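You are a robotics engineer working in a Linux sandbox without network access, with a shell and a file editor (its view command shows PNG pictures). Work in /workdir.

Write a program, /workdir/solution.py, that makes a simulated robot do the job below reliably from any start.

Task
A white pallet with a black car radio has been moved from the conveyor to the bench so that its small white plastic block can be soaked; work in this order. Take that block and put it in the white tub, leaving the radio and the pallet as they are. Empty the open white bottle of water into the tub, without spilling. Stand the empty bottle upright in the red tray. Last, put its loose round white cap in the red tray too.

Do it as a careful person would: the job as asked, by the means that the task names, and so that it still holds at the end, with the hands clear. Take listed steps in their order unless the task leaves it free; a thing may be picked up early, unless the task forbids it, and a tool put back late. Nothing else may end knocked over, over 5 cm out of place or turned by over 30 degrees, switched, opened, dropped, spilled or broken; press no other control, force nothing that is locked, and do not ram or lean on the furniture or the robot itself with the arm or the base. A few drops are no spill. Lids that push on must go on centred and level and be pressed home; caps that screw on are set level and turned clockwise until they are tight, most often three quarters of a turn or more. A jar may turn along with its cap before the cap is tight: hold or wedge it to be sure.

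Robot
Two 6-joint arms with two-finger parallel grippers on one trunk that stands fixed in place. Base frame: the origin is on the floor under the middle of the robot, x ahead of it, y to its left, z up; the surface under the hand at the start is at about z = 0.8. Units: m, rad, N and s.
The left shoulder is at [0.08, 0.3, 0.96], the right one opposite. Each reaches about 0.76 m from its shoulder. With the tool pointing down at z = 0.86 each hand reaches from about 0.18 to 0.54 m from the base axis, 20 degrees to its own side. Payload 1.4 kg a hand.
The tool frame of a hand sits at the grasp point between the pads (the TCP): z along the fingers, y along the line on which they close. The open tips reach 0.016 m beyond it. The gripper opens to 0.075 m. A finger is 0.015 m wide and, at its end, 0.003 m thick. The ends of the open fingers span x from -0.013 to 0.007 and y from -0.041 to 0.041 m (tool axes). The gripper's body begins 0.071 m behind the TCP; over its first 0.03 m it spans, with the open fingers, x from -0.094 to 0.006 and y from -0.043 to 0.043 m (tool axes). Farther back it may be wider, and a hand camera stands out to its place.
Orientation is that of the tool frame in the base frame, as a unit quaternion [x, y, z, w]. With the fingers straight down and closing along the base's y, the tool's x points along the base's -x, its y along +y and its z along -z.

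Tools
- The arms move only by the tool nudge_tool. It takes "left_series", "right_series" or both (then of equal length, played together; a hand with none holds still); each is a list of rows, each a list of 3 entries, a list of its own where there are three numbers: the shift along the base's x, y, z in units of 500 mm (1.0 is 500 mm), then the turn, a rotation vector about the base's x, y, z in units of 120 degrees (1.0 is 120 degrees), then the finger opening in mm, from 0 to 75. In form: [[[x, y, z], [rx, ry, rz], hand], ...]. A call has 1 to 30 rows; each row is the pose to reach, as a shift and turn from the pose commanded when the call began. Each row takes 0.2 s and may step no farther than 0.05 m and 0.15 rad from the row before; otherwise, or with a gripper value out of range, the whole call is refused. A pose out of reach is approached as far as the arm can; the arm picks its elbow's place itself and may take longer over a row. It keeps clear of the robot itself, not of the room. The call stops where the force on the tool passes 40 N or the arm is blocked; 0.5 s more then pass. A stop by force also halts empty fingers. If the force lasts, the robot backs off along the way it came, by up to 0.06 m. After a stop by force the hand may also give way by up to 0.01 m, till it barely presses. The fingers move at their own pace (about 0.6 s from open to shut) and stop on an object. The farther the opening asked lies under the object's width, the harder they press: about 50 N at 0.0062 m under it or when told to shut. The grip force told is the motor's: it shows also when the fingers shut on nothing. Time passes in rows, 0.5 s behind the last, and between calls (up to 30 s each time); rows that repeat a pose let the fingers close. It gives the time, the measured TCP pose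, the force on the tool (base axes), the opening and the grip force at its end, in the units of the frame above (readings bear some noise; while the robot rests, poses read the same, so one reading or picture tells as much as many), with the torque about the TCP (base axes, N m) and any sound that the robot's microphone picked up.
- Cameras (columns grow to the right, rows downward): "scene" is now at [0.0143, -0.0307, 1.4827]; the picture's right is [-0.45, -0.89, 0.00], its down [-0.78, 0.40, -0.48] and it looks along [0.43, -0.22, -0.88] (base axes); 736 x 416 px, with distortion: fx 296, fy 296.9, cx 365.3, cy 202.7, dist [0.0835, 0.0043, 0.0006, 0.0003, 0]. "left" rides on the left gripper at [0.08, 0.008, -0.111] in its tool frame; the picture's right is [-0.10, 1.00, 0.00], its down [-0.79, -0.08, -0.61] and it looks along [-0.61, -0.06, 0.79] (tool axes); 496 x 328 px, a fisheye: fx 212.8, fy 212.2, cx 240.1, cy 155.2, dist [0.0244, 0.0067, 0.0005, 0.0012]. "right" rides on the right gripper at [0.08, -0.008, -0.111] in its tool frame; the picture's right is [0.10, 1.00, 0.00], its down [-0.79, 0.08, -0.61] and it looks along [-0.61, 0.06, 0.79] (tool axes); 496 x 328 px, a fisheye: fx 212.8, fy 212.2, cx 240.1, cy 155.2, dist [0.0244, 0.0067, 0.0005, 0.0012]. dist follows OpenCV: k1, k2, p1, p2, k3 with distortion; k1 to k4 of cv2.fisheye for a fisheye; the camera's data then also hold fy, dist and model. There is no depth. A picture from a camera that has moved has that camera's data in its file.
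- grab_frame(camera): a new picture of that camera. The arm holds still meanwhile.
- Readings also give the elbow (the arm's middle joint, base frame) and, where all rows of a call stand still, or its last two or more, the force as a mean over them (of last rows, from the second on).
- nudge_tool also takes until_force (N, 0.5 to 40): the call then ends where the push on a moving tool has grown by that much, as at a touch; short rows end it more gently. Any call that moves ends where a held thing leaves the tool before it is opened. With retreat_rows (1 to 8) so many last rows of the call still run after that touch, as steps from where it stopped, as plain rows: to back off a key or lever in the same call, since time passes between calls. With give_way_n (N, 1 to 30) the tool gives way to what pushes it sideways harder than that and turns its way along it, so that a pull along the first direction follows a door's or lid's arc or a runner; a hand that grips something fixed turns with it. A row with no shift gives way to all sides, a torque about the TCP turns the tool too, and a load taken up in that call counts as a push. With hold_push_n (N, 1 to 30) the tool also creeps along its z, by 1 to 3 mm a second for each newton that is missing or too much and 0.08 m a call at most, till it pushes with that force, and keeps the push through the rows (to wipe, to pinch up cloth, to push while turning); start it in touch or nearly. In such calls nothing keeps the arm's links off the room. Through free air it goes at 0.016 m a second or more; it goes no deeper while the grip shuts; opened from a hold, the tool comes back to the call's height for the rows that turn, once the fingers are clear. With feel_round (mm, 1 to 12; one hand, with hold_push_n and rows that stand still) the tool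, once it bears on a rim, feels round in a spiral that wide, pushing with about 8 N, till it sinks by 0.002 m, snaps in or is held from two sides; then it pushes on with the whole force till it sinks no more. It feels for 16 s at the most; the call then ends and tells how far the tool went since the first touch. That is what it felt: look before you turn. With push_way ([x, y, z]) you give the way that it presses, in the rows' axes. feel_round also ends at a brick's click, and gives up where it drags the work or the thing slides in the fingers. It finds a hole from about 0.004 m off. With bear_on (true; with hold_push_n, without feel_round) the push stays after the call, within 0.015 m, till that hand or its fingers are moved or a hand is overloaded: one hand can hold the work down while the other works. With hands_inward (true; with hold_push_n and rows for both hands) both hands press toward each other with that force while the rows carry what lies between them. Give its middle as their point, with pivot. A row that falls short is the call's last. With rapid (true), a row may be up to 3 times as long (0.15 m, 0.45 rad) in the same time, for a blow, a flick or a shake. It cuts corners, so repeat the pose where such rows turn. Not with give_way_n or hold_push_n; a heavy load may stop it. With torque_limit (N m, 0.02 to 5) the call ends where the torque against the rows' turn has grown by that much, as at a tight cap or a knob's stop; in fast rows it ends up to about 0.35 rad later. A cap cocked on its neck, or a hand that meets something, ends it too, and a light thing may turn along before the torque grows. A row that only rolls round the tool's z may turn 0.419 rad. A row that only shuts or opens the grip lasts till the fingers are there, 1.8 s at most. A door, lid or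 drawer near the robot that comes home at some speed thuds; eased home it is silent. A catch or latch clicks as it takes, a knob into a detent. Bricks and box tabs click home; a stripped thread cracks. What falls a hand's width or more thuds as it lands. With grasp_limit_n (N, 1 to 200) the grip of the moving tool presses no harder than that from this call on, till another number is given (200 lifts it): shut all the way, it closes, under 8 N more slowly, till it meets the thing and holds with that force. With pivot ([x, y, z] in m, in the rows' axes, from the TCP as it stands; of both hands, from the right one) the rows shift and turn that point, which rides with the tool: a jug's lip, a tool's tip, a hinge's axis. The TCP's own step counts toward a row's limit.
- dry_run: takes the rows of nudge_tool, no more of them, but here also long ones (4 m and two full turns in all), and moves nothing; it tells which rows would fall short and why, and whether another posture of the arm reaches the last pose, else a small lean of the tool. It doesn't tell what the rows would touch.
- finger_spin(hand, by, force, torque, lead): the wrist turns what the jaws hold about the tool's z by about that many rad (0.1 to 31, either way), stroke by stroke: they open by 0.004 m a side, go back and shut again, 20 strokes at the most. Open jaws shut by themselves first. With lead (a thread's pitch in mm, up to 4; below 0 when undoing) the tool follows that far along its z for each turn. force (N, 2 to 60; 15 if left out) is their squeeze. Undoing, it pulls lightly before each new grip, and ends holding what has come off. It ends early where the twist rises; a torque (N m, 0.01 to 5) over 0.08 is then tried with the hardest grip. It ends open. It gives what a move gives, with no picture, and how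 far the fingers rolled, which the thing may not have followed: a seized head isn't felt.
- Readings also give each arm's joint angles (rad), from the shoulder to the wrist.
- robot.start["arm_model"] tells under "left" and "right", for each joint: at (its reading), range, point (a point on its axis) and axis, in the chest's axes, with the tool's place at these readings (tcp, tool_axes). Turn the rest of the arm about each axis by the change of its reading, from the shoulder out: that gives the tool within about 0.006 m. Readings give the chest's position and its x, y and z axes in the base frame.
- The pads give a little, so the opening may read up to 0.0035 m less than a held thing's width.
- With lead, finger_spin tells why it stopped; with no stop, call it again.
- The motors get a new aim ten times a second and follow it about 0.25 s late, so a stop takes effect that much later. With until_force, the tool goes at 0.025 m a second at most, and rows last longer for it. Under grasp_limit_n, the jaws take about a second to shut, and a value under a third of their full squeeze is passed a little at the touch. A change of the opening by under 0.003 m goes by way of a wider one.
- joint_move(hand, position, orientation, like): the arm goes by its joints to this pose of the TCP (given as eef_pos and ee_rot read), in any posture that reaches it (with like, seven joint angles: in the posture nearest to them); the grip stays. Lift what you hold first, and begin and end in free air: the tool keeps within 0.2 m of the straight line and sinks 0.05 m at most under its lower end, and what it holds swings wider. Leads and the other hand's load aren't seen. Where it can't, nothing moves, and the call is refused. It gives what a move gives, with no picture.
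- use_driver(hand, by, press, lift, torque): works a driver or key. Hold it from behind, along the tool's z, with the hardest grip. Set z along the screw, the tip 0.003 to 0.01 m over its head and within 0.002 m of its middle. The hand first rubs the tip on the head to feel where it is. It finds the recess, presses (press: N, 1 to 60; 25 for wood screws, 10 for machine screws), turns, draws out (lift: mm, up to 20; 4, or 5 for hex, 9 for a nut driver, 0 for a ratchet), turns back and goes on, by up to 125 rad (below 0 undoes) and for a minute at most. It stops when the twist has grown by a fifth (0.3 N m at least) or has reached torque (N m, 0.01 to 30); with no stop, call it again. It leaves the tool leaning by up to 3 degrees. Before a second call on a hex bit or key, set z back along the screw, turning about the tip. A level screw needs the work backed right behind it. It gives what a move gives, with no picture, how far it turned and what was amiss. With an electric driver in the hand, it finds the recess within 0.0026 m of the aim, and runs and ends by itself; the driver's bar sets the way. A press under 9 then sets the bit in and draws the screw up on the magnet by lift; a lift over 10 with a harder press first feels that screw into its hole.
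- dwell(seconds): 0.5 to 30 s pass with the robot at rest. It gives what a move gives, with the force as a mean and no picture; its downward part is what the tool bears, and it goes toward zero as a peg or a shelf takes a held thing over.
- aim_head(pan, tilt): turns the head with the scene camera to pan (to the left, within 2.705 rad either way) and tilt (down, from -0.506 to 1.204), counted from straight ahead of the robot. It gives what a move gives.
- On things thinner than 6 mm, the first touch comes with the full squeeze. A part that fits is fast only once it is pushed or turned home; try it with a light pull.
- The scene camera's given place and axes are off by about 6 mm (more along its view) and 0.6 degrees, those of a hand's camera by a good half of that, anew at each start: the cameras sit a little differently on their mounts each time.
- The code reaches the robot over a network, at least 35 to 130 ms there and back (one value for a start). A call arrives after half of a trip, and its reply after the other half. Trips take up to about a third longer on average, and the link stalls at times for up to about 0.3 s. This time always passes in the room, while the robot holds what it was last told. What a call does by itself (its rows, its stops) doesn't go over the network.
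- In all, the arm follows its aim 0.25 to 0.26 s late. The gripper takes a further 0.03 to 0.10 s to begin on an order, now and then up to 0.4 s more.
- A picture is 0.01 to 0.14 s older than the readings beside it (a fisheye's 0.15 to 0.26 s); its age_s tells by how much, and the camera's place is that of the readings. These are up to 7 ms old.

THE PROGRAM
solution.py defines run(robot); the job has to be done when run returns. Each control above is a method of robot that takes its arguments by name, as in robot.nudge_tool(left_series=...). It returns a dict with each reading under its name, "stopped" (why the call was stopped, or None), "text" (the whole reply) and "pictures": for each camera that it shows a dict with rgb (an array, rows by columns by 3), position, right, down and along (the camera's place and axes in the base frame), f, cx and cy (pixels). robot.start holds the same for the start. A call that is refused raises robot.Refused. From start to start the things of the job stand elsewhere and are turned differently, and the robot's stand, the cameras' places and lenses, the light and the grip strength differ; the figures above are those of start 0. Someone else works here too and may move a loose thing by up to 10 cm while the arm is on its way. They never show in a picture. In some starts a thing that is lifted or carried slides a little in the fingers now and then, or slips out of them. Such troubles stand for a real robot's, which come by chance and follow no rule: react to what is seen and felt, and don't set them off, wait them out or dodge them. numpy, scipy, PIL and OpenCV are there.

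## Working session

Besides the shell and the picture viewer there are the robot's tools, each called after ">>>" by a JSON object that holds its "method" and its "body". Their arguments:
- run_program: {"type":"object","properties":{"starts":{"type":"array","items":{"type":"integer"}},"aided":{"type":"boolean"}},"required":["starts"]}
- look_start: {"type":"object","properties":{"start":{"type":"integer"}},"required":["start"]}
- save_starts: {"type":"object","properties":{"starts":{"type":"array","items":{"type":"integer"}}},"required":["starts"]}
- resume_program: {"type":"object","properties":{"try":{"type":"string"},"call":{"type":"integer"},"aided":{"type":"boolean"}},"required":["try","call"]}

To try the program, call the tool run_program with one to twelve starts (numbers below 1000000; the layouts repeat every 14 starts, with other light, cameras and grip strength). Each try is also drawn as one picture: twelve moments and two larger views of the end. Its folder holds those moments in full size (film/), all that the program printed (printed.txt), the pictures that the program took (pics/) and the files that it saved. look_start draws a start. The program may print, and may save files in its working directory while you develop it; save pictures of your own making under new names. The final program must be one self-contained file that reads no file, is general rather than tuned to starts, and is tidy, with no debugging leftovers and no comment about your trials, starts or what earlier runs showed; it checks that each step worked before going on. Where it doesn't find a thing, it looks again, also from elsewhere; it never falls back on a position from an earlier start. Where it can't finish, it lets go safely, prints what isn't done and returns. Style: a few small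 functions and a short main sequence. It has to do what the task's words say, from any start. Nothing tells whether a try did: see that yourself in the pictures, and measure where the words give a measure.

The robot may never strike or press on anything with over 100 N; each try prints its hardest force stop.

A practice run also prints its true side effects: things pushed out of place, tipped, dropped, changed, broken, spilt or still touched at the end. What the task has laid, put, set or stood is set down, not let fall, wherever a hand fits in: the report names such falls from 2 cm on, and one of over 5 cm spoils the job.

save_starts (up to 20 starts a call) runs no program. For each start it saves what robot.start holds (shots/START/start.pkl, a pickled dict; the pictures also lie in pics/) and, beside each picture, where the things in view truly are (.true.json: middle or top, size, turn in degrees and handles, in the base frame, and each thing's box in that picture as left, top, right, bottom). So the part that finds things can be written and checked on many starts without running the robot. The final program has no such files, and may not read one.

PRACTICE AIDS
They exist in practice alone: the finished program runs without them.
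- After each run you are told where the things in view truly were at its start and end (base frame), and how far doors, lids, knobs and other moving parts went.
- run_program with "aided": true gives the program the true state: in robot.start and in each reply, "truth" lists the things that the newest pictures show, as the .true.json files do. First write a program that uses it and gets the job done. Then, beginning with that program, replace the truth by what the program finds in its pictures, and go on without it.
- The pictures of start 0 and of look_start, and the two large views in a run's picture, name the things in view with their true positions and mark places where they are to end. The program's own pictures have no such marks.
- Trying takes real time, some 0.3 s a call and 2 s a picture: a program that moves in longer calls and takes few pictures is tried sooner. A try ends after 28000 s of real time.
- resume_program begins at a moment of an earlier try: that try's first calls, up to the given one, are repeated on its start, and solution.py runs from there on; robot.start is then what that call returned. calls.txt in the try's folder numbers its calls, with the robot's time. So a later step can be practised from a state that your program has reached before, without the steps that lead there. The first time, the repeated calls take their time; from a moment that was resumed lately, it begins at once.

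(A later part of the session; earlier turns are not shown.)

```bash
cd /workdir && cat src/3_arm.py
```

```text
# ---------------------------------------------------------------- arms

class Arm:
    """One arm, with its readings put right by what the hands' cameras last saw."""

    def __init__(self, robot, scene, side):
        self.robot, self.scene, self.side, self.sign = robot, scene, side, 1 if side == "left" else -1
        self.reply, self.opening = robot.start, 75
        self.rise, self.twist = 0.0, Rot.identity()                 # this arm's own part of the correction
        self.held, self.grip, self.taken_at = None, None, None      # the grip is the thing's pose in the tool frame
        self.parking = Pose([0.30, 0.55 * self.sign, 1.05], tool(45.0 * self.sign, 40.0))
        self.camera_error = camera_error(View(robot.start["pictures"][side]), self.reading(), self.width())

    def reading(self):
        return Pose(self.reply[self.side + "_eef_pos"], Rot.from_quat(self.reply[self.side + "_ee_rot"]))

    def pose(self):
        return self.reading().shifted(self.scene.offset + self.rise * UP) * Pose(np.zeros(3), self.twist)

    def correct(self, pose):
        x, y, self.rise = pose.p - self.reading().p
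        self.scene.offset, self.twist = np.array([x, y, 0.0]), self.reading().rot.inv() * pose.rot

    def width(self):
        return self.reply[self.side + "_width"]

    def view(self):
        """A new picture from the hand's camera, without the hand."""
        picture = self.robot.grab_frame(camera=self.side)["pictures"][self.side]
        view = View(picture, self.pose() * Pose(self.camera_error, Rot.identity()) * self.reading().inv())
        finger = FINGER + [0, self.width() / 2, 0]
        return view.without(*map(self.pose().points, (finger, finger * [1, -1, 1], PALM)))

    def move(self, *waypoints, step=0.03, angle=0.1, rest=0, **options):
        """Go from the measured pose through the waypoints; this also takes up the joints' sag."""
        origin = self.pose()
        path = interpolate([origin, *waypoints] + [waypoints[-1]] * rest, step, angle)
        for first in range(0, len(path.p), 30):
            part = path[first:first + 30]
            shifts = (part.p - origin.p) / 0.5
            turns = (part.rot * origin.rot.inv()).as_rotvec(degrees=True) / 120
            rows = [[s.tolist(), t.tolist(), self.opening] for s, t in zip(shifts, turns)]
            self.reply = self.robot.nudge_tool(**{self.side + "_series": rows}, **options)
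            origin = part[-1]
            self.check_hold()
            if self.reply["stopped"]:
                raise Trouble(f"the {self.side} arm was stopped: {self.reply['stopped']}")

    def distance(self, goal):
        return np.linalg.norm(self.pose().p - goal.p)

    def reach(self, goal, within=0.012, at_most=0.03, **pace):
        """Move to a pose, and on while the soft joints leave the hand off it, but press down only once more."""
        for attempt in range(4):
            self.move(goal, **pace)
            debug('reach', (self.pose().p - goal.p) * 1000) if within < .01 or self.distance(goal) > within else 0
            if self.distance(goal) < within or (attempt and self.pose().p[2] > goal.p[2]):
                break
        if self.distance(goal) > at_most:
            raise Trouble(f"the {self.side} hand does not get to its place")

    def set_opening(self, opening, **options):
        self.opening = opening
        self.move(self.pose(), rest=2, **options)

    def check_hold(self):
        if self.held and not -0.007 < self.width() - SIZE[self.held][1] < 0.006:
            lost, self.held = self.held, None
            raise Trouble(f"the {lost} is not in the fingers")

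    def posture(self, hand):
        """For a stack of tool poses: the margin to the joints' limits (rad) and points along the wrist."""
        hand = hand * Pose(np.zeros(3), self.twist.inv())
        base, upper, fore = self.scene.offset + [0.06, 0.3 * self.sign, 0.96 + self.rise], 0.264, 0.2523
        wrist = hand.p + hand.rot.apply([-0.0436, 0.0, -0.1665])
        out = (wrist - base) * [1, 1, 0]
        out /= np.linalg.norm(out, axis=1, keepdims=True)
        across, fingers, back = np.cross(UP, out), hand.axis(2), -hand.axis(0)
        pitch = np.arctan2(-fingers[:, 2], dot(fingers, out))
        top = out * np.sin(pitch)[:, None] + UP * np.cos(pitch)[:, None]
        yaw = np.arcsin(np.clip(dot(fingers, across), -1, 1))
        roll = np.arctan2(dot(back, np.cross(top, fingers)), dot(back, top))
        knuckle = wrist - 0.074 * np.cross(across, top)
        r, h = dot(knuckle - base, out) - 0.02, knuckle[:, 2] - base[2]
        span = np.hypot(r, h)
        rise = np.arctan2(h, r) + np.arccos(np.clip((upper**2 + span**2 - fore**2) / (2 * upper * span), -1, 1))
        droop = np.arctan2(upper * np.sin(rise) - h, r - upper * np.cos(rise)) + 0.24
        elbow = base + out * (0.02 + upper * np.cos(rise))[:, None] + UP * upper * np.sin(rise)[:, None]
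        margin = np.min([1.536 - abs(pitch - droop), 1.45 - abs(yaw), 2.06 - abs(roll),
                         10 * (upper + fore - span), 2.9 - rise - droop], axis=0)
        links = [wrist + 0.05 * top, (wrist + knuckle) / 2, knuckle, 0.7 * knuckle + 0.3 * elbow]
        return margin, np.stack(links, 1)


def hand_balls(opening, held=None, grip=None):
    """The hand, its camera and what it holds as balls (x, y, z, radius) in the tool frame."""
    finger = [(0.013, 0.003, (-0.009, 0.003)), (0.0, 0.005, (0.002, -0.014)), (-0.01, 0.006, (0.001, -0.022)),
              (-0.02, 0.007, (0.0, -0.034)), (-0.035, 0.010, (-0.003, -0.025, -0.047)),
              (-0.052, 0.013, (-0.006, -0.033, -0.06, -0.082))]
    balls = [(x, side * (opening / 2 + r - 0.001), z, r) for z, r, xs in finger for x in xs for side in (-1, 1)]
    outer_edges = np.linspace([(0.002, 0.005, -0.013), (-0.024, 0.005, -0.013)], [(0.002, 0.022, -0.06), (-0.085, 0.022, -0.06)], 6)
    balls += [(x, side * (opening / 2 + y), z, 0.004) for x, y, z in outer_edges.reshape(-1, 3) for side in (-1, 1)]
    balls += [(x, y, -0.07, 0.015) for x in (-0.008, -0.044, -0.08) for y in (-0.03, 0.0, 0.03)]
    balls += [(-0.083, 0, -0.09, 0.015), (-0.044, 0, -0.1, 0.032), (-0.044, 0, -0.15, 0.034)]
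    balls += [(x, 0, -0.122, 0.01) for x in (0.01, 0.035, 0.06)] + [(0.087, 0, -0.121, 0.022)]
    if held == "bottle":
        balls += [(*p, 0.012) for p in grip.points(turn(np.arange(0, 360, 90)).apply([0.02, 0, 0.01]))]
        balls += [(*p, 0.03) for p in grip.points(np.outer([0.03, 0.06, 0.09], UP))]
    elif held:
        balls += [(*p, 0.013) for p in grip.points([(0, side * (SIZE[held][1] / 2 - 0.013), 0.009) for side in (-1, 1)])]
    return np.array(balls)


# ---------------------------------------------------------------- planning

def clearance(scene, arm, hands, balls, handled, enough=0.03, **slack):
    """Room between the arm and all but the handled thing for a stack of tool poses, less a toll near the joints' limits."""
    margin, links = arm.posture(hands)
    room, near = np.zeros(len(margin)), margin > -0.3
    if near.any():
        points = np.concatenate([hands[near].points(balls[:, :3]), links[near]], 1)
        radii = np.r_[balls[:, 3], [0.042] * links.shape[1]]
        room[near] = (scene.free_space(points, **slack, **{str(handled): 1.0}) - radii).min(1)
    return np.minimum(room, enough) - np.interp(margin, [-5, 0, 0.2, 0.8], [2, 0.02, 0.0025, 0])


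def grip_for(name, lean):
    """The pose in the tool frame of an upright thing that is taken at such a lean."""
    rot = tool(0.0, lean).inv()
    spot = {"bottle": [0, 0, 0.085], "cap": [0, 0, 0.0155], "block": [-0.003, 0, 0.015]}[name]
    return Pose(PINCH * (name in FLAT) - rot.apply(spot), rot)


def plan_grasp(scene, arm, name):
    """The merit of the best way to take a thing, its tool pose and its grip."""
    thing = scene.things[name]
    low, liked, high = {"bottle": (56, 65, 80), "cap": (15, 36, 50), "block": (15, 38, 50)}[name]
    headings = np.arange(-120, 121, 5.0) if name in ROUND else thing.yaw() + np.array([0.0, 180.0])
    heading, lean = grid(headings, np.arange(low, high + 1, 3.0))
    grips = grip_for(name, lean)
    hands = Pose(np.tile(thing.p, (len(lean), 1)), turn(heading)) * grips.inv()
    balls = hand_balls(OPENING[name] / 1000)
    if name in FLAT:
        line_of_sight = np.linspace(CAMERA, PINCH + [0.008, 0, 0.01], 12)[:-2]
        balls = np.vstack([balls, np.c_[line_of_sight, np.full(10, 0.008)]])
    merit = np.minimum(clearance(scene, arm, hands, balls, name, bench=0.022 if name in FLAT else 0.012),
                       clearance(scene, arm, hands.shifted(-0.05 * hands.axis(2)), balls, name) + 0.005)
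    merit -= 3e-4 * abs(lean - liked)
    return merit.max(), hands[merit.argmax()], grips[merit.argmax()]


def plan_release(scene, arm, name, grip, box):
    """The merit and tool pose of the best way to set a flat thing down in a box. It may be tipped a little."""
    limits = np.array([*(SIZE[box][:2] / 2 - 0.022), 0.005, 150, 12, 20])
    balls = hand_balls(SIZE[name][1] + 0.005, name, grip)
    fingers = balls[balls[:, 2] > -0.065]

    def hands(rows):
        x, y, lift, heading, bank, rock = np.clip(rows, -limits, limits).T
        rot = Rot.from_euler("ZXY", np.c_[heading, bank, rock], degrees=True)
        edge = abs(rot.as_matrix()[:, 2, :2]) @ SIZE[name][:2] / 2
        return Pose(scene.things[box].points(np.c_[x, y, WALL + 0.005 + lift + edge]), rot) * grip.inv()

    def merit(rows):
        poses = hands(rows)
        points = poses.points(fingers[:, :3])
        to_walls = prism(-outline_distance(box, scene.things[box], points) - WALL, points[..., 2] - BENCH - SIZE[box][2])
        room = np.min([(to_walls - fingers[:, 3]).min(1) + 0.003,
                       clearance(scene, arm, poses, balls, name, bench=0.022, **{box: 0.003}),
                       clearance(scene, arm, poses.shifted(0.075 * UP), balls, name)], axis=0)
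        height, off_centre = (poses * grip).p[:, 2] - BENCH - WALL, np.hypot(rows[:, 0], rows[:, 1])
        return room - 0.25 * height - 0.02 * off_centre - 5e-5 * abs(rows[:, 4:]).sum(1)

    value, row = maximise(merit, scatter(limits, 5000), limits / 3, 16, 30)
    return value, hands(row[None])[0]


def room_to_move(scene, arm, name, box):
    merit, _, grip = plan_grasp(scene, arm, name)
    return min(merit, plan_release(scene, arm, name, grip, box)[0] + 0.004)


def plan_stand(scene, arms, arm):
    """The tool pose that stands the held bottle in that corner of the tray which leaves most room to bring the cap."""
    options, headings = [], np.arange(-110, 111, 5.0)
    for foot in scene.things["tray"].points(np.column_stack(grid([-0.04, 0.04], [-0.008, 0.008], [WALL]))):
        hands = Pose(np.tile(foot, (len(headings), 1)), turn(headings)) * arm.grip.inv()
        merit = np.min([clearance(scene, arm, hands.shifted(by), hand_balls(0.075), "bottle")
                        for by in (0, 0.07 * UP, -0.06 * hands.axis(2))], axis=0)
        later = copy.copy(scene)
        later.things = {**scene.things, "bottle": Pose(foot, turn(0.0))}
        for_cap = max(room_to_move(later, either, "cap", "tray") for either in arms)
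        options.append((min(merit.max() + 0.004, for_cap) + 0.1 * merit.max(), hands[merit.argmax()]))
    debug('stand', [round(float(option[0]), 3) for option in options])
    return best(options)[1]


def plan_look(scene, arm, box):
    """A tool pose from which the hand's camera sees a box beside the held bottle."""
    steepest = max(arm.grip.inv().lean() - 38, 25)
    heading, lean, side, distance = grid(np.arange(-100, 101, 10.0), steepest + np.arange(0, 11, 5), [-1, 1], [0.26, 0.3, 0.34])
    rot = tool(heading, lean)
    ray = np.c_[np.full(len(side), -0.234), 0.544 * side, np.full(len(side), 0.803)]
    hands = Pose(scene.things[box].p + 0.03 * UP - rot.apply(CAMERA + distance[:, None] * ray), rot)
    merit = clearance(scene, arm, hands, hand_balls(0.06, "bottle", arm.grip), "bottle", enough=0.05)
    merit -= 0.03 * np.linalg.norm(hands.p - arm.pose().p, axis=1) + 0.05 * distance
    debug('look', heading[merit.argmax()], lean[merit.argmax()], side[merit.argmax()], distance[merit.argmax()], merit.max())
    return hands[merit.argmax()]


def plan_pour(scene, arm):
    """Tool poses that tip the held bottle step by step with its mouth low over the tub."""
    tub, heights = scene.things["tub"], np.arange(0.1, 0.2, 0.01)
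    ways, sides = np.arange(-180, 180, 10.0), np.r_[-55:-14:10, 15:56:10]
    way, side, tilt, height = grid(ways, sides, POUR_TILTS, heights)
    rot = turn(way, tilt) * turn(side)
    throw = np.interp(tilt, [55, 80, 105, 125], [0.0, 0.02, 0.02, 0.003])
    mouths = tub.p + height[:, None] * UP - throw[:, None] * turn(way).apply([1.0, 0, 0])
    hands = Pose(mouths - rot.apply(SIZE["bottle"][2] * UP), rot) * arm.grip.inv()
    room = clearance(scene, arm, hands, hand_balls(0.06, "bottle", arm.grip), "bottle")
    costs = (height + 5 * np.maximum(0.027 - room, 0)).reshape(-1, len(POUR_TILTS), len(heights))
    level, cost = costs.argmin(2), costs.min(2)
    way, side = grid(ways, sides)
    pick = np.argmin(cost.mean(1) + 0.5 * cost.max(1) + 0.03 * np.sin(np.radians(way - tub.yaw()))**2 + 2e-4 * abs(side))
    debug('pour', way[pick], side[pick], heights[level[pick]], cost[pick].max())
    if cost[pick].max() > 0.33:
        raise Trouble("there is no room to pour")
    return [hands[np.ravel_multi_index((pick, k, n), costs.shape)] for k, n in enumerate(level[pick])]


def travel(scene, arm, goal):
    """Take the hand to a pose in the open by the lowest path that is well clear."""
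    here, balls, paths = arm.pose(), hand_balls(arm.width(), arm.held, arm.grip), []
    for level, inward in zip(*grid(np.arange(0.88, 1.15, 0.03), [-0.06, 0.0, 0.06, 0.12])):
        rise, drop = (end.shifted(max(level - end.p[2], 0) * UP) for end in (here, goal))
        across = interpolate([rise, drop], 0.02, 0.05)
        waypoints = [here, rise, across[len(across.p) // 2].shifted([-inward, 0, 0]), drop, goal]
        room = clearance(scene, arm, interpolate(waypoints, 0.02, 0.1), balls, arm.held, enough=0.05)
        paths.append((-np.linalg.norm(0.05 - room, 4) - 0.03 * (level + abs(inward)), waypoints, room))
    _, waypoints, room = best(paths)
    debug('travel', np.array([room[0], room.min(), room[-1]]), waypoints[2].p)
    for last, waypoint in zip(waypoints, waypoints[1:]):
        if not np.allclose(waypoint.p, last.p):
            arm.reach(waypoint)
```

```bash
cd /workdir && cat src/4_skills.py
```

```text
# ---------------------------------------------------------------- looking

def bench_views(robot, arms):
    """Pictures of the whole bench: from the head turned three ways, then from each empty hand."""
    for pan, tilt in ((0.0, 0.95), (0.35, 1.1), (-0.35, 0.8)):
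        robot.aim_head(pan=pan, tilt=tilt)
        yield View(robot.grab_frame(camera="scene")["pictures"]["scene"])
    for arm in arms:
        if not arm.held:
            arm.move(Pose([0.36, 0.27 * arm.sign, 1.04], tool(-30.0 * arm.sign, 15.0)), rest=2)
            view = arm.view()
            arm.move(arm.parking)
            yield view


def survey(robot, scene, arms):
    """Map the bench anew, looking from elsewhere for as long as a thing is missing that should be in view."""
    debug('STATE', keep(scene, arms))
    names = [name for name in THINGS if all(arm.held != name for arm in arms)]
    needed = set(names) - scene.set_down
    things, first = {}, None
    scene.things = things
    for view in bench_views(robot, arms):
        log('survey', view.camera)
        first = first or view
        for name in [name for name in names if name not in things]:
            if name in FLAT:
                scene.clutter = map_clutter(first.without(*(solid(other, things[other]) for other in things)))
            pose = search(view.without(*(solid(other, things[other]) for other in ROUND if other in things)), name, scene)
            if pose:
                things[name] = pose
                scene.shade = tub_shade(view, pose) if name == "tub" else scene.shade
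        debug('survey', {n: (p.p[:2], round(p.yaw())) for n, p in things.items()}, 'shade', scene.shade)
        if needed <= things.keys():
            return
    raise Trouble("not to be seen: " + ", ".join(needed - things.keys()))


def locate(scene, arm, name, shifts, turns):
    """Fit a thing to a new picture from the hand. Gives the score, and the hand's pose on the map by that fit.
    The same picture tells whether what the hand holds has slid."""
    view, hand, thing = arm.view(), arm.pose(), scene.things[name]
    if arm.held:
        score, seen = refine(view, arm.held, (hand * arm.grip).shifted(-0.005 * UP), [0.012, 0.003, 0.016], [2, 12, 1])
        debug('held', round(score, 2), ((hand * arm.grip).inv() * seen).p * 1000, ((hand * arm.grip).inv() * seen).rot.as_rotvec(degrees=True))
        arm.grip = hand.inv() * seen if score > 0.72 else arm.grip
        view = view.without(solid(arm.held, hand * arm.grip, 1.15))
    away = {other: np.linalg.norm(pose.p - view.position) for other, pose in scene.things.items()}
    in_front = [other for other in ("bottle", *BOXES) if other not in (name, arm.held) and away[other] < away[name] + 0.05]
    view = view.without(*(solid(other, scene.things[other], 1.1) for other in in_front))
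    score, seen = refine(view, name, thing, shifts, turns)
    log('sight', view, arm, name, thing, seen, score)
    return score, thing * seen.inv() * hand


def sight(scene, arm, name, again=False):
    """Put the hand's place on the map right by a look at a thing; gives how far that moved it.
    A thing that the hand missed once, and that the head has found again since, is doubted less."""
    span, doubt = (0.04, 0.75) if name in scene.missed else (0.1, 1.0)
    shifts, turns, limit = ([0.015, 0.015, 0.012], [3, 3, 3], 0.02) if again else ([span, span, 0.02], [6, 6, 7], 0.045)
    score, hand = locate(scene, arm, name, shifts, turns)
    change = arm.distance(hand)
    debug('sight', name, round(score, 2), 'change', (hand.p - arm.pose().p) * 1000, 'offset', (hand.p - arm.reading().p) * 1000, 'twist', (arm.reading().rot.inv() * hand.rot).as_rotvec(degrees=True))
    if score < doubt * THINGS[name].near_match or change > limit:
        scene.missed.add(name)
        raise Trouble(f"the {name} is not where it was")
    arm.correct(hand)
    return change


def glance(scene, arm, box, span):
    """A last check on a box that the held bottle may hide; it counts only if enough of the box shows."""
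    score, hand = locate(scene, arm, box, [span, span, 0.012], [3, 3, 6])
    debug('entry', round(score, 2), (hand.p - arm.pose().p) * 1000)
    if score > 0.8:
        if arm.distance(hand) > 0.045:
            raise Trouble(f"the {box} is not where it was")
        arm.correct(hand)


def close_in(scene, arm, name, stations):
    """Go through the stations, looking at a thing from each until the hand is where it should be."""
    travel(scene, arm, stations[0])
    for number, station in enumerate(stations):
        for look in range(3):
            arm.move(station, step=0.02, rest=1)
            if sight(scene, arm, name, again=number + look > 0) < 0.008:
                break
        else:
            raise Trouble(f"the {name} does not stay in one place")


# ---------------------------------------------------------------- handling

def take(scene, arm, name):
    merit, goal, grip = plan_grasp(scene, arm, name)
    debug('take', name, arm.side, 'merit', round(merit, 3), 'heading', round((goal * grip).yaw()), 'lean', round(goal.lean()))
    if merit < -0.025:
        raise Trouble(f"there is no room to take the {name}")
    back = -goal.axis(2)
    if name == "bottle":
        nod = Pose(np.zeros(3), turn(0.0, goal.lean() - 45))
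        stations = [goal.shifted(0.11 * back + 0.02 * UP) * nod, goal.shifted(0.065 * back), goal.shifted(0.03 * back)]
    else:
        stations = [goal.shifted(by * (back + UP)) for by in (0.042, 0.016)]
    arm.opening = OPENING[name]
    close_in(scene, arm, name, stations)
    arm.reach(goal, within=0.003 if name in FLAT else 0.006, at_most=0.012, step=0.005)
    log('final', arm.view(), arm, name, scene.things[name])
    arm.set_opening(0, grasp_limit_n=40)
    debug('closed', (arm.pose().p - goal.p) * 1000, arm.width())
    arm.held, arm.grip, arm.taken_at = name, arm.pose().inv() * goal * grip, goal
    arm.grip.p[1] = 0.0
    scene.set_down.discard(name)
    arm.check_hold()
    arm.reach(arm.pose().shifted((0.08 if name == "bottle" else 0.06) * UP), step=0.015)


def let_go(arm, name):
    """Open just enough and draw back: level from the bottle, straight up from a flat thing."""
    arm.held = None
    arm.set_opening(75 if name == "bottle" else min(round(1000 * arm.width()) + 10, 75))
    log('released', arm.view(), arm)
    away = 0.03 * UP - 0.07 * arm.pose().axis(2) if name == "bottle" else 0.08 * UP
    arm.reach(arm.pose().shifted(away), step=0.015)


def lower(arm, goal, heights=(0.045, 0.02, 0.0)):
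    """Lower the held thing by way of some heights over its goal. A hand that is held up takes its push off again."""
    strain = np.zeros(3)
    for stage in (goal.shifted(height * UP) for height in heights):
        arm.move(stage, step=0.007)
        strain += stage.p - arm.pose().p
        debug('stage', (arm.pose().p - stage.p) * 1000)
        if arm.distance(stage) > 0.025:
            break
    short = arm.distance(goal)
    debug('foot', (arm.pose() * arm.grip).p, (arm.pose().p - goal.p) * 1000)
    if short > 0.008:
        arm.move(arm.pose().shifted(-strain), step=0.01)
    if short > (0.03 if arm.held in FLAT else 0.02):
        raise Trouble(f"the {arm.held} does not come down")


def transfer(scene, arms, name, box):
    """Set a flat thing down in a box, with the hand that has most room for it."""
    arm = next((arm for arm in arms if arm.held), None) or max(arms, key=lambda arm: room_to_move(scene, arm, name, box))
    if not arm.held:
        take(scene, arm, name)
    merit, goal = plan_release(scene, arm, name, arm.grip, box)
    debug('release merit', round(merit, 3), 'heading', round((goal * arm.grip).yaw()), 'lean', round(goal.lean()))
    close_in(scene, arm, box, [goal.shifted(0.075 * UP)])
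    too_low = BENCH + WALL + 0.002 - solid(name, goal * arm.grip)[:, 2].min()
    lower(arm, goal.shifted(max(too_low, 0) * UP))
    let_go(arm, name)
    scene.set_down.add(name)


def bring_bottle(scene, arms, box):
    """Get the bottle into the hand on the tray's side, and that hand's place right by a look at a box."""
    arm = next((arm for arm in arms if arm.held), arms[int(scene.things["tray"].p[1] < 0)])
    if not arm.held:
        take(scene, arm, "bottle")
    close_in(scene, arm, box, [plan_look(scene, arm, box)])
    return arm


def pour(scene, arms):
    scene.dry_shade = scene.dry_shade or scene.shade
    arm = bring_bottle(scene, arms, "tub")
    poses = plan_pour(scene, arm)
    travel(scene, arm, poses[0])
    glance(scene, arm, "tub", 0.1)
    arm.reach(poses[0], within=0.008, at_most=0.02)
    way_back = [poses[0]]
    try:
        for pose in poses[1:]:
            arm.move(pose, step=0.01, angle=0.025)
            way_back.insert(0, pose)
            log('pouring', arm.robot.grab_frame(camera="scene")["pictures"]["scene"] if len(way_back) in (5, 10) else None, arm)
        arm.robot.dwell(seconds=3)
        scene.pours += 1
    finally:
        arm.move(*way_back, angle=0.08)


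def stand(scene, arms):
    """Lower the bottle into the middle of the tray, where a glance shows the walls, then set it down in its corner."""
    arm = bring_bottle(scene, arms, "tray")
    goal = plan_stand(scene, arms, arm)
    entry = goal.shifted(0.6 * (scene.things["tray"].p - (goal * arm.grip).p) * [1, 1, 0] + 0.02 * UP)
    travel(scene, arm, entry.shifted(0.06 * UP))
    lower(arm, entry, (0.025, 0.0))
    glance(scene, arm, "tray", 0.025)
    lower(arm, goal.shifted(-0.003 * UP), (0.018, 0.0))
    let_go(arm, "bottle")


def park(scene, arm, name, troubled):
    """Take a hand out of the head's view; after trouble it first gets clear of whatever it is at."""
    if arm.distance(arm.parking) > 0.07:
        if troubled and arm.held:
            arm.reach(arm.pose().shifted(0.05 * UP), step=0.015)
        elif troubled:
            let_go(arm, name)
        travel(scene, arm, arm.parking)


def put_back(scene, arm):
    if arm.held:
        name = arm.held
        travel(scene, arm, arm.taken_at.shifted(0.08 * UP))
        lower(arm, arm.taken_at)
        let_go(arm, name)
        park(scene, arm, name, False)


# ---------------------------------------------------------------- the job

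class Step(NamedTuple):
    words: str
    thing: str
    action: Callable
    done: Callable


def succeeds(robot, action, *arguments):
    try:
        action(*arguments)
        return True
    except (Trouble, robot.Refused) as trouble:
        print(trouble)
        debug('TROUBLE', trouble)
        return False


def work_through(robot, scene, arms, steps):
    """Work on the first of the steps and look at the bench, over and over; a step seen to be done is struck off."""
    for tries_left in range(12, -1, -1):
        if not succeeds(robot, survey, robot, scene, arms):
            continue
        while steps and steps[0].done():
            steps.pop(0)
        if not steps or not tries_left:
            return
        troubled = not succeeds(robot, steps[0].action)
        for arm in arms:
            for wary in (troubled, True):
                if succeeds(robot, park, scene, arm, steps[0].thing, wary):
                    break


def run(robot):
    scene = Scene()
    arms = [Arm(robot, scene, side) for side in ("left", "right")]
    debug('RESUME', restore(scene, arms))
    steps = [
        Step("put the block in the tub", "block", lambda: transfer(scene, arms, "block", "tub"),
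             lambda: scene.inside("block", "tub")),
        Step("empty the bottle into the tub", "bottle", lambda: pour(scene, arms),
             lambda: scene.watered() or scene.pours == 2),
        Step("stand the bottle in the tray", "bottle", lambda: stand(scene, arms),
             lambda: scene.inside("bottle", "tray")),
        Step("put the cap in the tray", "cap", lambda: transfer(scene, arms, "cap", "tray"),
             lambda: scene.inside("cap", "tray")),
    ]
    for arm in arms:
        if arm.distance(arm.parking) > 0.07:
            succeeds(robot, arm.move, Pose(arm.pose().p + 0.1 * UP, tool(0.0, 15.0)), arm.parking)
    work_through(robot, scene, arms, list(steps))
    for arm in arms:
        succeeds(robot, put_back, scene, arm)
    undone = [step.words for step in steps if not step.done()]
    if undone:
        print("Not done:", "; ".join(undone))
    else:
        print("Done." if scene.watered() else "Done, but the tub does not look wet.")
```

```bash
cd /workdir && cat src/9_debug.py build.py edit1.py; echo ------; cat t_pl.py; echo -----; cat t_pl2.py; echo ----; cat testplan.py; echo ----; cat rep.py; ls; ls runs 2>/dev/null | tail -20
```

```text
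import pickle
np.set_printoptions(precision=3,suppress=True,linewidth=200)
LOG=[]; RAW={}; CLOCK=[0]
NAMES={'small white edge block':'block','sponge tub':'tub','rinse water bottle':'bottle','lid':'cap','reject tray':'tray'}
DBG=open('debug.txt','w')
def debug(*a): print('  [%.1f]'%CLOCK[0],*[x.round(1) if isinstance(x,np.ndarray) and abs(x).max()>1.5 else x for x in a],file=DBG,flush=True)
def pk(p): return None if p is None else (p.p,p.rot.as_quat())
def log(tag,pic,arm=None,name=None,expected=None,seen=None,score=None):
    if pic is None: return
    clear=None
    if isinstance(pic,View): clear=pic.clear>0; pic={**pic.camera,'position':pic.position,'right':pic.axes[:,0],'down':pic.axes[:,1],'along':pic.axes[:,2]}
    LOG.append(dict(tag=tag,pic=pic,clear=clear,score=score,name=name,clock=CLOCK[0],expected=pk(expected),seen=pk(seen),truth=dict(RAW),side=arm and arm.side,hand=arm and pk(arm.pose()),reading=arm and pk(arm.reading()),width=arm and arm.width(),held=arm and arm.held,grip=arm and pk(arm.grip)))
class Spy:
    def __init__(s,robot): s.robot=robot; s.start=robot.start; s.Refused=robot.Refused; s.note(robot.start)
    def note(s,r):
        CLOCK[0]=r.get('clock',CLOCK[0])
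        for t in r.get('truth',[]):
            if t['name'] in NAMES and 'centre' in t:
                n=NAMES[t['name']]; old=RAW.get(n); RAW[n]=t
                if old and np.linalg.norm(np.subtract(old['centre'],t['centre']))>.004 and t['foot_top_z'][0]<.81 and old['foot_top_z'][0]<.81: debug('TRUTH',n,old['centre'],'->',t['centre'],t['tilt'])
    def __getattr__(s,k):
        def call(**kw):
            r=getattr(s.robot,k)(**kw); s.note(r); CALLS[0]+=1
            extra=[l for l in r['text'].split('\n') if not l.startswith(('clock','left_','right_','chest','head','taken','stops so far','left joints','right joints'))]
            if extra and k!='dry_run': debug(k,extra)
            return r
        return call
CALLS=[0]; STATES={}; RESUME=None
def keep(scene,arms):
    enc=lambda v:('pose',pk(v)) if isinstance(v,Pose) else ('raw',v)
    STATES[CALLS[0]]=pickle.dumps([{k:v for k,v in vars(scene).items() if k not in('things','clutter')}]+[{k:enc(v) for k,v in vars(a).items() if k not in('robot','scene','reply')} for a in arms])
    pickle.dump(STATES,open('states.pkl','wb')); return CALLS[0]
def restore(scene,arms):
    if RESUME:
        s,*rest=pickle.loads(RESUME); vars(scene).update(s)
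        for a,d in zip(arms,rest): vars(a).update({k:Pose(v[0],Rot.from_quat(v[1])) if t=='pose' else v for k,(t,v) in d.items()})
_run=run
def run(robot):
    try: _run(Spy(robot))
    finally: pickle.dump(LOG,open('log.pkl','wb'))
import sys,re
parts=[open(f'/workdir/src/{n}.py').read().strip('\n') for n in ('1_head','2_see','3_arm','4_skills')]
text='\n\n\n'.join(parts)+'\n'
if sys.argv[1]=='dev': text+=open('/workdir/src/9_debug.py').read()
else: text=''.join(l for l in text.splitlines(True) if not re.match(r'\s*(debug|log)\(',l))
if len(sys.argv)>2: text+=open(sys.argv[2]).read()
open('/workdir/solution.py','w').write(text); compile(text,'solution.py','exec'); print(len(text.splitlines()),'lines')
import re
def sub(path,a,b):
    s=open(path).read(); assert s.count(a)==1,(path,a,s.count(a)); open(path,'w').write(s.replace(a,b))
------
exec(open('testplan.py').read().split('def work')[0])
def restage(L,i,side='right'):
    """scene and arm as they were at log entry i"""
    l=L[i]; s=[x for x in L[:i+1] if x['tag']=='survey'][-1]; v=View(s['pic']); S=Scene()
    for name in THINGS:
        if name in FLAT: S.clutter=map_clutter(v.without(*(solid(o,p) for o,p in S.things.items())))
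        p=search(v,name,S) if name!='block' else None
        if p: S.things[name]=p
    class R: start=start(0)
    B=FA(R,S,side); B.at=P(l['reading']); B.held=l['held']; B.grip=l['grip'] and P(l['grip'])
    B.correct(P(l['expected'])*P(l['seen']).inv()*P(l['hand']) if l['seen'] else P(l['hand']))
    return S,B
def show(S,B,poses):
    hs=Pose(np.array([p.p for p in poses]),Rot.concatenate([p.rot for p in poses])); balls=hand_balls(.06,'bottle',B.grip)
    m,links=B.posture(hs); pts=np.concatenate([hs.points(balls[:,:3]),links],1); r=np.r_[balls[:,3],[.042]*4]
    g=S.free_space(pts,bottle=1)-r
    print('  margin',m.round(2),'\n  room',(g.min(1)*1000).round(),'\n  ball',g.argmin(1),len(balls))
if __name__=='__main__':
  src=open('src/3_arm.py').read(); exec(src[src.index('def plan_pour'):src.index('def travel')].replace('> 0.33','> 33'))
  for n,L in logs('013_start31'):
    for i,l in enumerate(L):
        if l['tag']=='sight' and l['name']=='tub' and l['held']=='bottle' and L[i+1]['tag']!='sight':
            S,B=restage(L,i); print(i,'grip lean %.0f'%B.grip.inv().lean(),B.grip.points([[0,0,.085]])[0]*1000,B.twist.as_rotvec(degrees=True),S.offset)
            p=plan_pour(S,B); print(DBG[-1]); show(S,B,p)
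            if i>24: break
-----
exec(open('t_pl.py').read().split('if __name__')[0])
for n,L in logs('013_start31'):
  S,B=restage(L,21); tub=S.things['tub']; cols=[]
  for lean in (48,56):
    B.grip=grip_for('bottle',lean)
    ways,sides,heights=np.arange(-180,180,15.),np.arange(-105,106,15.),np.arange(.1,.29,.02)
    for tilt in (85,105,120,130):
        way,side,height,off=grid(ways,sides,heights,[-.025,0,.025])
        rot=turn(way,tilt)*turn(side); throw=np.interp(tilt,[55,80,105,125],[0,.02,.02,.003])
        mouths=tub.p+height[:,None]*UP-throw*turn(way).apply([1.,0,0])+off[:,None]*tub.axis(0)
        hands=Pose(mouths-rot.apply(SIZE['bottle'][2]*UP),rot)*B.grip.inv()
        room=clearance(S,B,hands,hand_balls(.06,'bottle',B.grip),'bottle').reshape(len(ways),len(sides),10,3)
        cols.append([('lean %d tilt %d'%(lean,tilt)).ljust(29)]+['%4d '%s+''.join(str(np.argmax(r[:,1]>.016)) if (r[:,1]>.016).any() else 'abcdefghij'[np.argmax((r>.016).any(1))] if (r>.016).any() else '.' for r in room[:,j]) for j,s in enumerate(sides)])
  for k in (0,4):
    for r in zip(*cols[k:k+4]): print(' '.join(r))
----
exec(open('t_see.py').read()); exec(open('src/3_arm.py').read())
from util import start
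np.set_printoptions(precision=3,suppress=True,linewidth=250)
class FA(Arm):
    def reading(s): return getattr(s,'at',None) or Arm.reading(s)
    def width(s): return SIZE[s.held][1] if s.held else .075
    def move(s,*w,**k): s.at=w[-1]
def desc(h,g): return 'h%.0f l%.0f'%((h*g).yaw(),h.lean())
def work(a):
    n,L=a; l=[l for l in L if l['tag']=='survey'][0]; S=Scene(); t0=time.time(); out=[]
    class R: start=start(int(n.split('start')[1]))
    S.things={k:tpose(k,l['truth'][k]) for k in THINGS}; S.clutter=map_clutter(View(l['pic']).without(*(solid(k,p,1.15) for k,p in S.things.items())))
    A,B=FA(R,S,'left'),FA(R,S,'right'); A.at=A.parking; B.at=B.parking
    def tr(arm,g): travel(S,arm,g); out.append('T'+str((DBG[-1][1]*1000).round().astype(int))+'%.2f'%DBG[-1][2][2])
    m,h,g=plan_grasp(S,A,'block'); tr(A,h.shifted(.042*(UP-h.axis(2)))); m2,h2=plan_release(S,A,'block',g,'tub'); out.append(f'block {desc(h,g)} {m:.3f} -> {desc(h2,g)} {m2:.3f}')
    A.held,A.grip,A.at='block',g,h.shifted(.05*UP); tr(A,h2.shifted(.075*UP)); del S.things['block']
    m,h,g=plan_grasp(S,B,'bottle'); st=h.shifted(-.11*h.axis(2)+.02*UP)*Pose(np.zeros(3),turn(0.,h.lean()-45)); tr(B,st); out.append(f'bottle {desc(h,g)} {m:.3f} marg {B.posture(stack(h))[0]}')
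    B.held,B.grip,B.at='bottle',g,h.shifted(.075*UP); k=plan_look(S,B,'tub'); out.append('\n        look %d %d %d %.2f %.3f'%DBG[-1][1:]); tr(B,k)
    p=plan_pour(S,B); out.append('pour %d %d %s %.2f'%DBG[-1][1:]); tr(B,p[0]); tr(B,B.parking); del S.things['bottle']
    k=plan_look(S,B,'tray'); out.append('\n        look %d %d %d %.2f %.3f'%DBG[-1][1:]); tr(B,k); h=plan_stand(S,[A,B],B); out.append(f'stand {desc(h,g)} {DBG[-1][1]}'); tr(B,h.shifted(.08*UP))
    S.things['bottle']=h*g; B.held=None; B.at=B.parking
    for arm in (A,B):
        m,h,g=plan_grasp(S,arm,'cap'); m2,h2=plan_release(S,arm,'cap',g,'tray'); out.append(f'cap{arm.side[0]} {desc(h,g)} {m:.3f} -> {desc(h2,g)} {m2:.3f}')
    return n[4:]+' '+' '.join(out).replace('np.float64','')+' %.0fs'%(time.time()-t0)
if __name__=='__main__':
    from multiprocessing import Pool
    for r in Pool(2).map(work,list(logs('00[67]*'))): print(r)
    class R: start=start(0)
    B=FA(R,Scene(),'right'); print(B.posture(stack(Pose([0.36,-.27,1.04],tool(30.,15.))))[0],B.posture(stack(B.parking))[0])
----
import sys,glob,re
for d in sorted(glob.glob('/workdir/runs/'+sys.argv[1]),key=lambda d:int(d.split('start')[-1])):
    T=open(d+'/debug.txt').read().split('\n'); o=[]
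    for l in T:
        t=re.match(r'\s*\[([\d.]+)\] (.*)',l)
        if not t: continue
        c,m=t.groups(); w=m.split(); n=lambda s:[float(x) for x in re.findall(r'-?\d+\.?\d*(?:e-?\d+)?',s)]
        if w[0]=='take': o.append(f'\n  {c} take {w[1]} {w[2][0]} m{w[4]} h{w[6]} l{w[8]}')
        elif w[0]=='sight': o.append(f"{w[1][:3]}{w[2]}/{sum(x*x for x in n(m.split('change')[1])[:3])**.5:.0f}")
        elif w[0]=='held': o.append(f"(h{w[1]}/{n(m)[3]:.0f})")
        elif w[0]=='closed': o.append('cl%.0f,%.0f,%.0f w%.1f'%(*n(m)[:3],1000*n(m)[3]))
        elif w[0]=='release': o.append(f'rel m{w[2]} h{w[4]} l{w[6]}')
        elif w[0]=='foot': o.append('foot%.0f,%.0f,%.0f'%tuple(n(m)[3:6]))
        elif w[0]=='entry': o.append(f"entry{w[1]}/{sum(x*x for x in n(m)[1:4])**.5:.0f}")
        elif w[0]=='pour': o.append(f'pour c{n(m)[-1]:.2f}')
        elif w[0]=='travel' and n(m)[1]<.012: o.append(f'T{n(m)[1]:.3f}')
        elif w[0]=='TROUBLE': o.append(f'**{c} {m[8:]}**')
        elif w[0]=='TRUTH': a=n(m); o.append(f'<{w[1]} moved {1000*(a[3]-a[0]):.0f},{1000*(a[4]-a[1]):.0f},{1000*(a[5]-a[2]):.0f} t{a[6]:.0f}>')
        elif w[0]=='survey': s='s%.2f'%float(m.split('shade')[1]); o.append(s) if not o or o[-1]!=s else 0
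        elif w[0] in('nudge_tool','dwell','aim_head'): o.append('{'+c+' '+m[12:110]+'}')
    print(d.split('/')[-1],' '.join(o))
__pycache__
build.py
data.py
e.py
edit1.py
exp_base.py
old
pics
plan0.py
rep.py
resume.py
runs
shots
showhand.py
solution.py
solution_dev_keep.py
src
src_011
src_012
start0
stat.py.txt
t_bel.py
t_bot.py
t_bot2.py
t_c.py
t_cam.py
t_cam2.py
t_cap.py
t_e.py
t_fin.py
t_fing.py
t_fm.py
t_fm2.py
t_gl.py
t_glob.py
t_hand.py
t_hb.py
t_hb2.py
t_hb3.py
t_held.py
t_pl.py
t_pl2.py
t_radio.py
t_rel.py
t_see.py
t_show.py
t_slide.py
t_slide2.py
t_slide3.py
t_st.py
t_wide.py
t_x.py
testplan.py
util.py
v
010_start17
011_start16
011_start17
011_start18
011_start19
011_start20
011_start21
012_start22
012_start23
012_start24
012_start26
012_start27
012_start30
012_start34
013_start28
013_start29
013_start31
013_start38
013_start44
013_start48
```

```bash
cd /workdir && python3 rep.py '013*' | cut -c1-900; grep -n "held\|pour\|closed\|TROUBLE" runs/013_start31/debug.txt | head -50; ls runs/013_start31
```

```text
013_start28 s-0.14 
  8.2 take block l m-0.001 h0 l45 blo1.36/11 blo1.42/1 blo1.44/1 cl0,-0,-1 w49.4 rel m0.006 h-51 l46 T0.002 (h1.09/-0) tub1.08/3 foot0,0,0 T-0.019 {55.6 'left hand out of reach, approached as far as the arm can: row 2 (row 2: the arm is stretched; sho} s-0.02 
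  62.6 take bottle r m0.029 h-30 l65 bot0.48/17 bot0.59/1 bot0.69/6 bot0.7/3 cl1,2,1 w58.9 (h0.88/7) tub0.97/17 (h0.88/0) tub1.05/5 pour c0.15 (h0.74/1) entry0.86/14 s0.07 (h0.85/-2) tra1.37/14 (h0.92/-0) tra1.35/1 foot-1,1,1 (h0.4/27) entry1.14/9 foot4,0,6 s0.08 
  197.1 take cap l m0.028 h-90 l36 cap1.06/6 cap1.08/2 cl-1,0,-0 w28.3 rel m0.013 h-33 l45 (h0.88/1) tra1.36/9 (h0.57/6) tra1.37/2 foot-0,1,1 s0.08
013_start29 s0.01 
  7.9 take block l m0.001 h0 l45 blo1.38/13 blo1.43/1 blo1.45/3 cl0,-0,0 w49.6 rel m0.01 h42 l42 (h1.19/1) tub1.09/6 foot2,-2,10 {55.3 "left hand out of reach, approached as far as the arm can: row 1 (row 1: the arm can't take that p} s0.11 
  62.3 take bottle r m0.027 h-45 l62 bot0.63/10 bot0.54/2 bot0.63/2 bot0.71/3 cl-1,-0,1 w57.3 (h0.98/-2) tub1.03/11 (h0.97/0) tub1.1/1 pour c0.17 (h0.93/0) entry0.66/7 s0.25 (h0.81/-2) tra1.28/8 (h0.82/2) tra1.28/1 foot-0,1,-0 (h0.32/-14) entry1.11/13 foot2,0,4 s0.26 
  190.1 take cap l m0.028 h-85 l36 cap1.16/12 cap1.15/2 cap1.14/4 cl-0,-0,-3 w28.5 rel m0.011 h-9 l46 (h0.61/2) tra1.31/6 foot1,-0,3 s0.26
013_start31 s-0.09 
  8.2 take block l m0.018 h5 l45 blo1.06/26 blo1.11/2 blo0.94/5 cl0,1,-1 w49.5 rel m0.013 h-61 l45 (h0.6/-5) tub1.06/5 foot1,-0,-1 <block moved -4,2,-11 t0> T0.002 s0.06 
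  63.2 take bottle r m0.023 h40 l59 bot0.56/18 bot0.55/4 bot0.74/3 bot0.87/2 cl1,0,1 w58.1 <bottle moved -14,-2,1 t2> {91.7 'stopped in row 6 (right hand): the held thing left the tool; the commanded pose is now the measur} **91.7 the bottle is not in the fingers** s0.07 
  100.7 take bottle r m0.024 h50 l56 bot0.59/8 bot0.57/7 bot0.71/7 bot0.77/2 cl-1,-0,-5 w59.4 (h0.97/-1) tub1.09/17 (h1.03/-2) tub1.17/3 pour c0.52 **143.7 there is no room to pour** s0.06 (h1.07/1) tub0.91/15 (h1.14/0) tub0.98/8 (h1.13/-1) tub1.03/1 pour c0.49 **175.8 there is no room to pour** s0.07 (h1.01/-1) tub1.02/5 pour c0.96 **199.7 there is no room to pour** s0.07 (h1.12/-0) tub1.15/9 (h1.11/-0) tub1.12/1 pour c0.59 **225.2 there is no room to pour** s0.07 (h1.02/-9) tub0.86/15 (h1.07/0) tub1.0/4 pour c0.80 **253.9 there is no room to pour** s0.07 (h0.9/-7) tub0.91/8 pour c0.67 **281.2 there is no room to pour** {291.5 'heard: thud', 'stopped in row 11 (right hand): the held thing left the tool; the commanded pose i} **291.5 the bottle is not in the fingers** <bottle moved -61,-73,0 t90> s0.07 
  302.7 take bottle r m0.03 h-10 l65 bot0.22/47 **309.2 the bottle is not where it was** s0.07 
  330.0 take bottle r m0.03 h-10 l65 bot0.16/47 **336.5 the bottle is not where it was** s0.07 
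  357.8 take bottle r m0.03 h-10 l65 bot0.2/44 **364.4 the bottle is not where it was** s0.07 
  389.7 take bottle r m0.03 h-10 l65 bot0.16/46 **396.4 the bottle is not where it was** s0.06
013_start38 s0.03 
  8.1 take block l m-0.005 h2 l45 blo1.36/9 blo1.34/1 blo1.24/2 cl-1,-0,-1 w49.3 rel m0.023 h-85 l30 T0.010 (h1.39/2) tub1.05/13 (h1.38/-0) tub1.01/2 foot-0,-0,-1 <block moved 1,-5,-7 t45> s0.12 
  62.3 take bottle r m0.024 h30 l65 bot0.69/14 bot0.73/3 bot0.79/4 bot0.8/3 cl1,-1,1 w59.2 (h0.97/0) tub1.0/8 pour c0.16 (h0.9/0) entry1.06/2 s0.29 (h0.87/-0) tra1.21/11 (h0.94/2) tra1.22/2 foot1,0,0 (h0.58/-2) entry0.99/17 foot4,-0,5 s0.29 
  189.5 take cap l m0.028 h-80 l36 cap1.14/23 cap1.13/1 cap1.12/1 cl-0,2,-0 w28.6 rel m0.005 h2 l51 (h0.5/0) tra1.25/10 (h0.72/18) tra1.28/2 foot-1,-0,-1 T0.004 s0.29
013_start44 s0.08 
  8.2 take block l m-0.003 h0 l45 blo1.36/11 blo1.36/1 blo1.22/3 <block moved 1,4,0 t0> cl1,0,3 w49.6 rel m0.023 h-76 l31 (h1.22/1) tub1.08/7 foot-0,0,-1 <block moved -2,2,-3 t0> s0.19 
  60.1 take bottle r m0.029 h55 l62 bot0.83/29 bot0.8/3 bot0.85/6 bot0.88/3 cl2,2,4 w57.1 (h1.03/-2) tub1.03/20 (h1.08/-2) tub1.03/1 pour c0.15 (h1.06/-0) entry0.44/3 s0.37 (h0.92/4) tra1.15/26 (h0.88/-6) tra1.25/5 foot1,-0,-0 (h0.77/0) entry0.8/16 <bottle moved 7,2,0 t2> <tray moved 8,4,0 t0> foot5,0,14 s0.38 
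  194.3 take cap r m0.013 h-20 l48 cap1.07/25 cap1.1/2 cap1.05/4 cl-1,2,-2 w28.6 rel m0.004 h66 l47 T0.000 {224.9 "right hand out of reach, approached as far as the arm can: row 2 (row 2: the arm can't take that } (h1.1/1) tra1.21/12 (h1.11/2) tra1.3/3 foot-0,0,0 <cap moved -4,0,0 t0> s0.38
013_start48 s0.11 
  8.1 take block l m-0.001 h2 l45 blo1.37/7 blo1.35/2 cl3,0,2 w49.4 rel m0.021 h-95 l28 (h1.37/0) tub1.13/7 foot-0,-1,2 <block moved 1,-8,-13 t45> s0.23 
  59.4 take bottle r m0.028 h45 l65 bot0.77/24 bot0.76/3 bot0.75/5 bot0.87/2 cl3,1,0 w57.6 (h0.93/-0) tub1.11/15 (h0.91/-1) tub1.12/1 pour c0.17 (h1.02/-2) entry0.39/2 s0.38 (h1.02/2) tra1.27/10 (h1.06/0) tra1.27/2 foot1,0,-1 (h0.55/19) entry1.06/6 foot0,0,5 s0.38 
  195.7 take cap l m0.028 h-90 l36 cap1.11/18 cap1.13/1 cap1.08/1 cl2,-0,-3 w28.4 rel m0.001 h-48 l37 (h1.2/2) tra1.27/7 foot-0,0,2 <cap moved -4,-1,-6 t0> T0.010 s0.38
18:  [35.3] closed [ 0.018  0.878 -0.839] 0.0495
22:  [45.2] held 0.6 [ 5.   0.9 -5.2] [ 0.4 -3.6  0.1]
44:  [89.3] closed [1.152 0.286 1.403] 0.0581
46:  [91.7] nudge_tool ['stopped in row 6 (right hand): the held thing left the tool; the commanded pose is now the measured one']
47:  [91.7] TROUBLE the bottle is not in the fingers
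63:  [127.4] closed [-1.2 -0.2 -5. ] 0.0594
68:  [140.0] held 0.97 [-1.225  0.149 -1.442] [-0.528 -0.15   0.14 ]
70:  [143.7] held 1.03 [ 6.3  0.6 -2.5] [ 0.7 -7.2  0.4]
72:  [143.7] pour -60.0 35 [0.1  0.1  0.1  0.1  0.1  0.1  0.1  0.1  0.1  0.15] 0.5237552011016071
73:  [143.7] TROUBLE there is no room to pour
83:  [168.3] held 1.07 [-0.7 -1.6  0.6] [-0.078  0.817  0.215]
85:  [172.2] held 1.14 [-0.845  0.387  0.018] [-0.017  0.425  0.119]
87:  [175.8] held 1.13 [ 1.202 -0.451 -0.654] [ 0.094 -1.329 -0.019]
89:  [175.8] pour -60.0 25 [0.11 0.1  0.1  0.1  0.1  0.1  0.1  0.1  0.15 0.15] 0.49385576084640376
90:  [175.8] TROUBLE there is no room to pour
100:  [199.7] held 1.01 [ 2.7  1.4 -0.7] [-0.3 -1.8 -0. ]
102:  [199.7] pour -70.0 25 [0.1  0.1  0.1  0.1  0.1  0.1  0.1  0.17 0.17 0.1 ] 0.9590694705689043
103:  [199.7] TROUBLE there is no room to pour
113:  [221.8] held 1.12 [ 0.883 -0.237 -0.499] [-0.269 -0.852  0.325]
115:  [225.2] held 1.11 [-0.537  0.233 -0.068] [0.08  0.342 0.087]
117:  [225.2] pour -60.0 35 [0.1  0.1  0.1  0.1  0.1  0.1  0.1  0.1  0.1  0.15] 0.5948246792862754
118:  [225.2] TROUBLE there is no room to pour
128:  [250.2] held 1.02 [12.2 -1.8 -8.8] [ 0.2 -8.5 -0. ]
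130:  [253.9] held 1.07 [-0.899 -0.348  0.093] [0.1 1.7 0. ]
132:  [253.9] pour -180.0 -55 [0.16 0.13 0.12 0.12 0.12 0.13 0.13 0.13 0.13 0.14] 0.8018068613781086
133:  [253.9] TROUBLE there is no room to pour
145:  [281.2] held 0.9 [ 7.5  0.2 -7.1] [-0.3 -4.5 -0. ]
147:  [281.2] pour -170.0 -55 [0.16 0.13 0.13 0.13 0.14 0.14 0.14 0.15 0.15 0.15] 0.672792050055208
148:  [281.2] TROUBLE there is no room to pour
150:  [291.5] nudge_tool ['heard: thud', 'stopped in row 11 (right hand): the held thing left the tool; the commanded pose is now the measured one']
151:  [291.5] TROUBLE the bottle is not in the fingers
167:  [309.2] TROUBLE the bottle is not where it was
183:  [336.5] TROUBLE the bottle is not where it was
199:  [364.4] TROUBLE the bottle is not where it was
215:  [396.4] TROUBLE the bottle is not where it was
calls.txt
debug.txt
film
film.png
log.pkl
pics
printed.txt
solution.py
states.pkl
```

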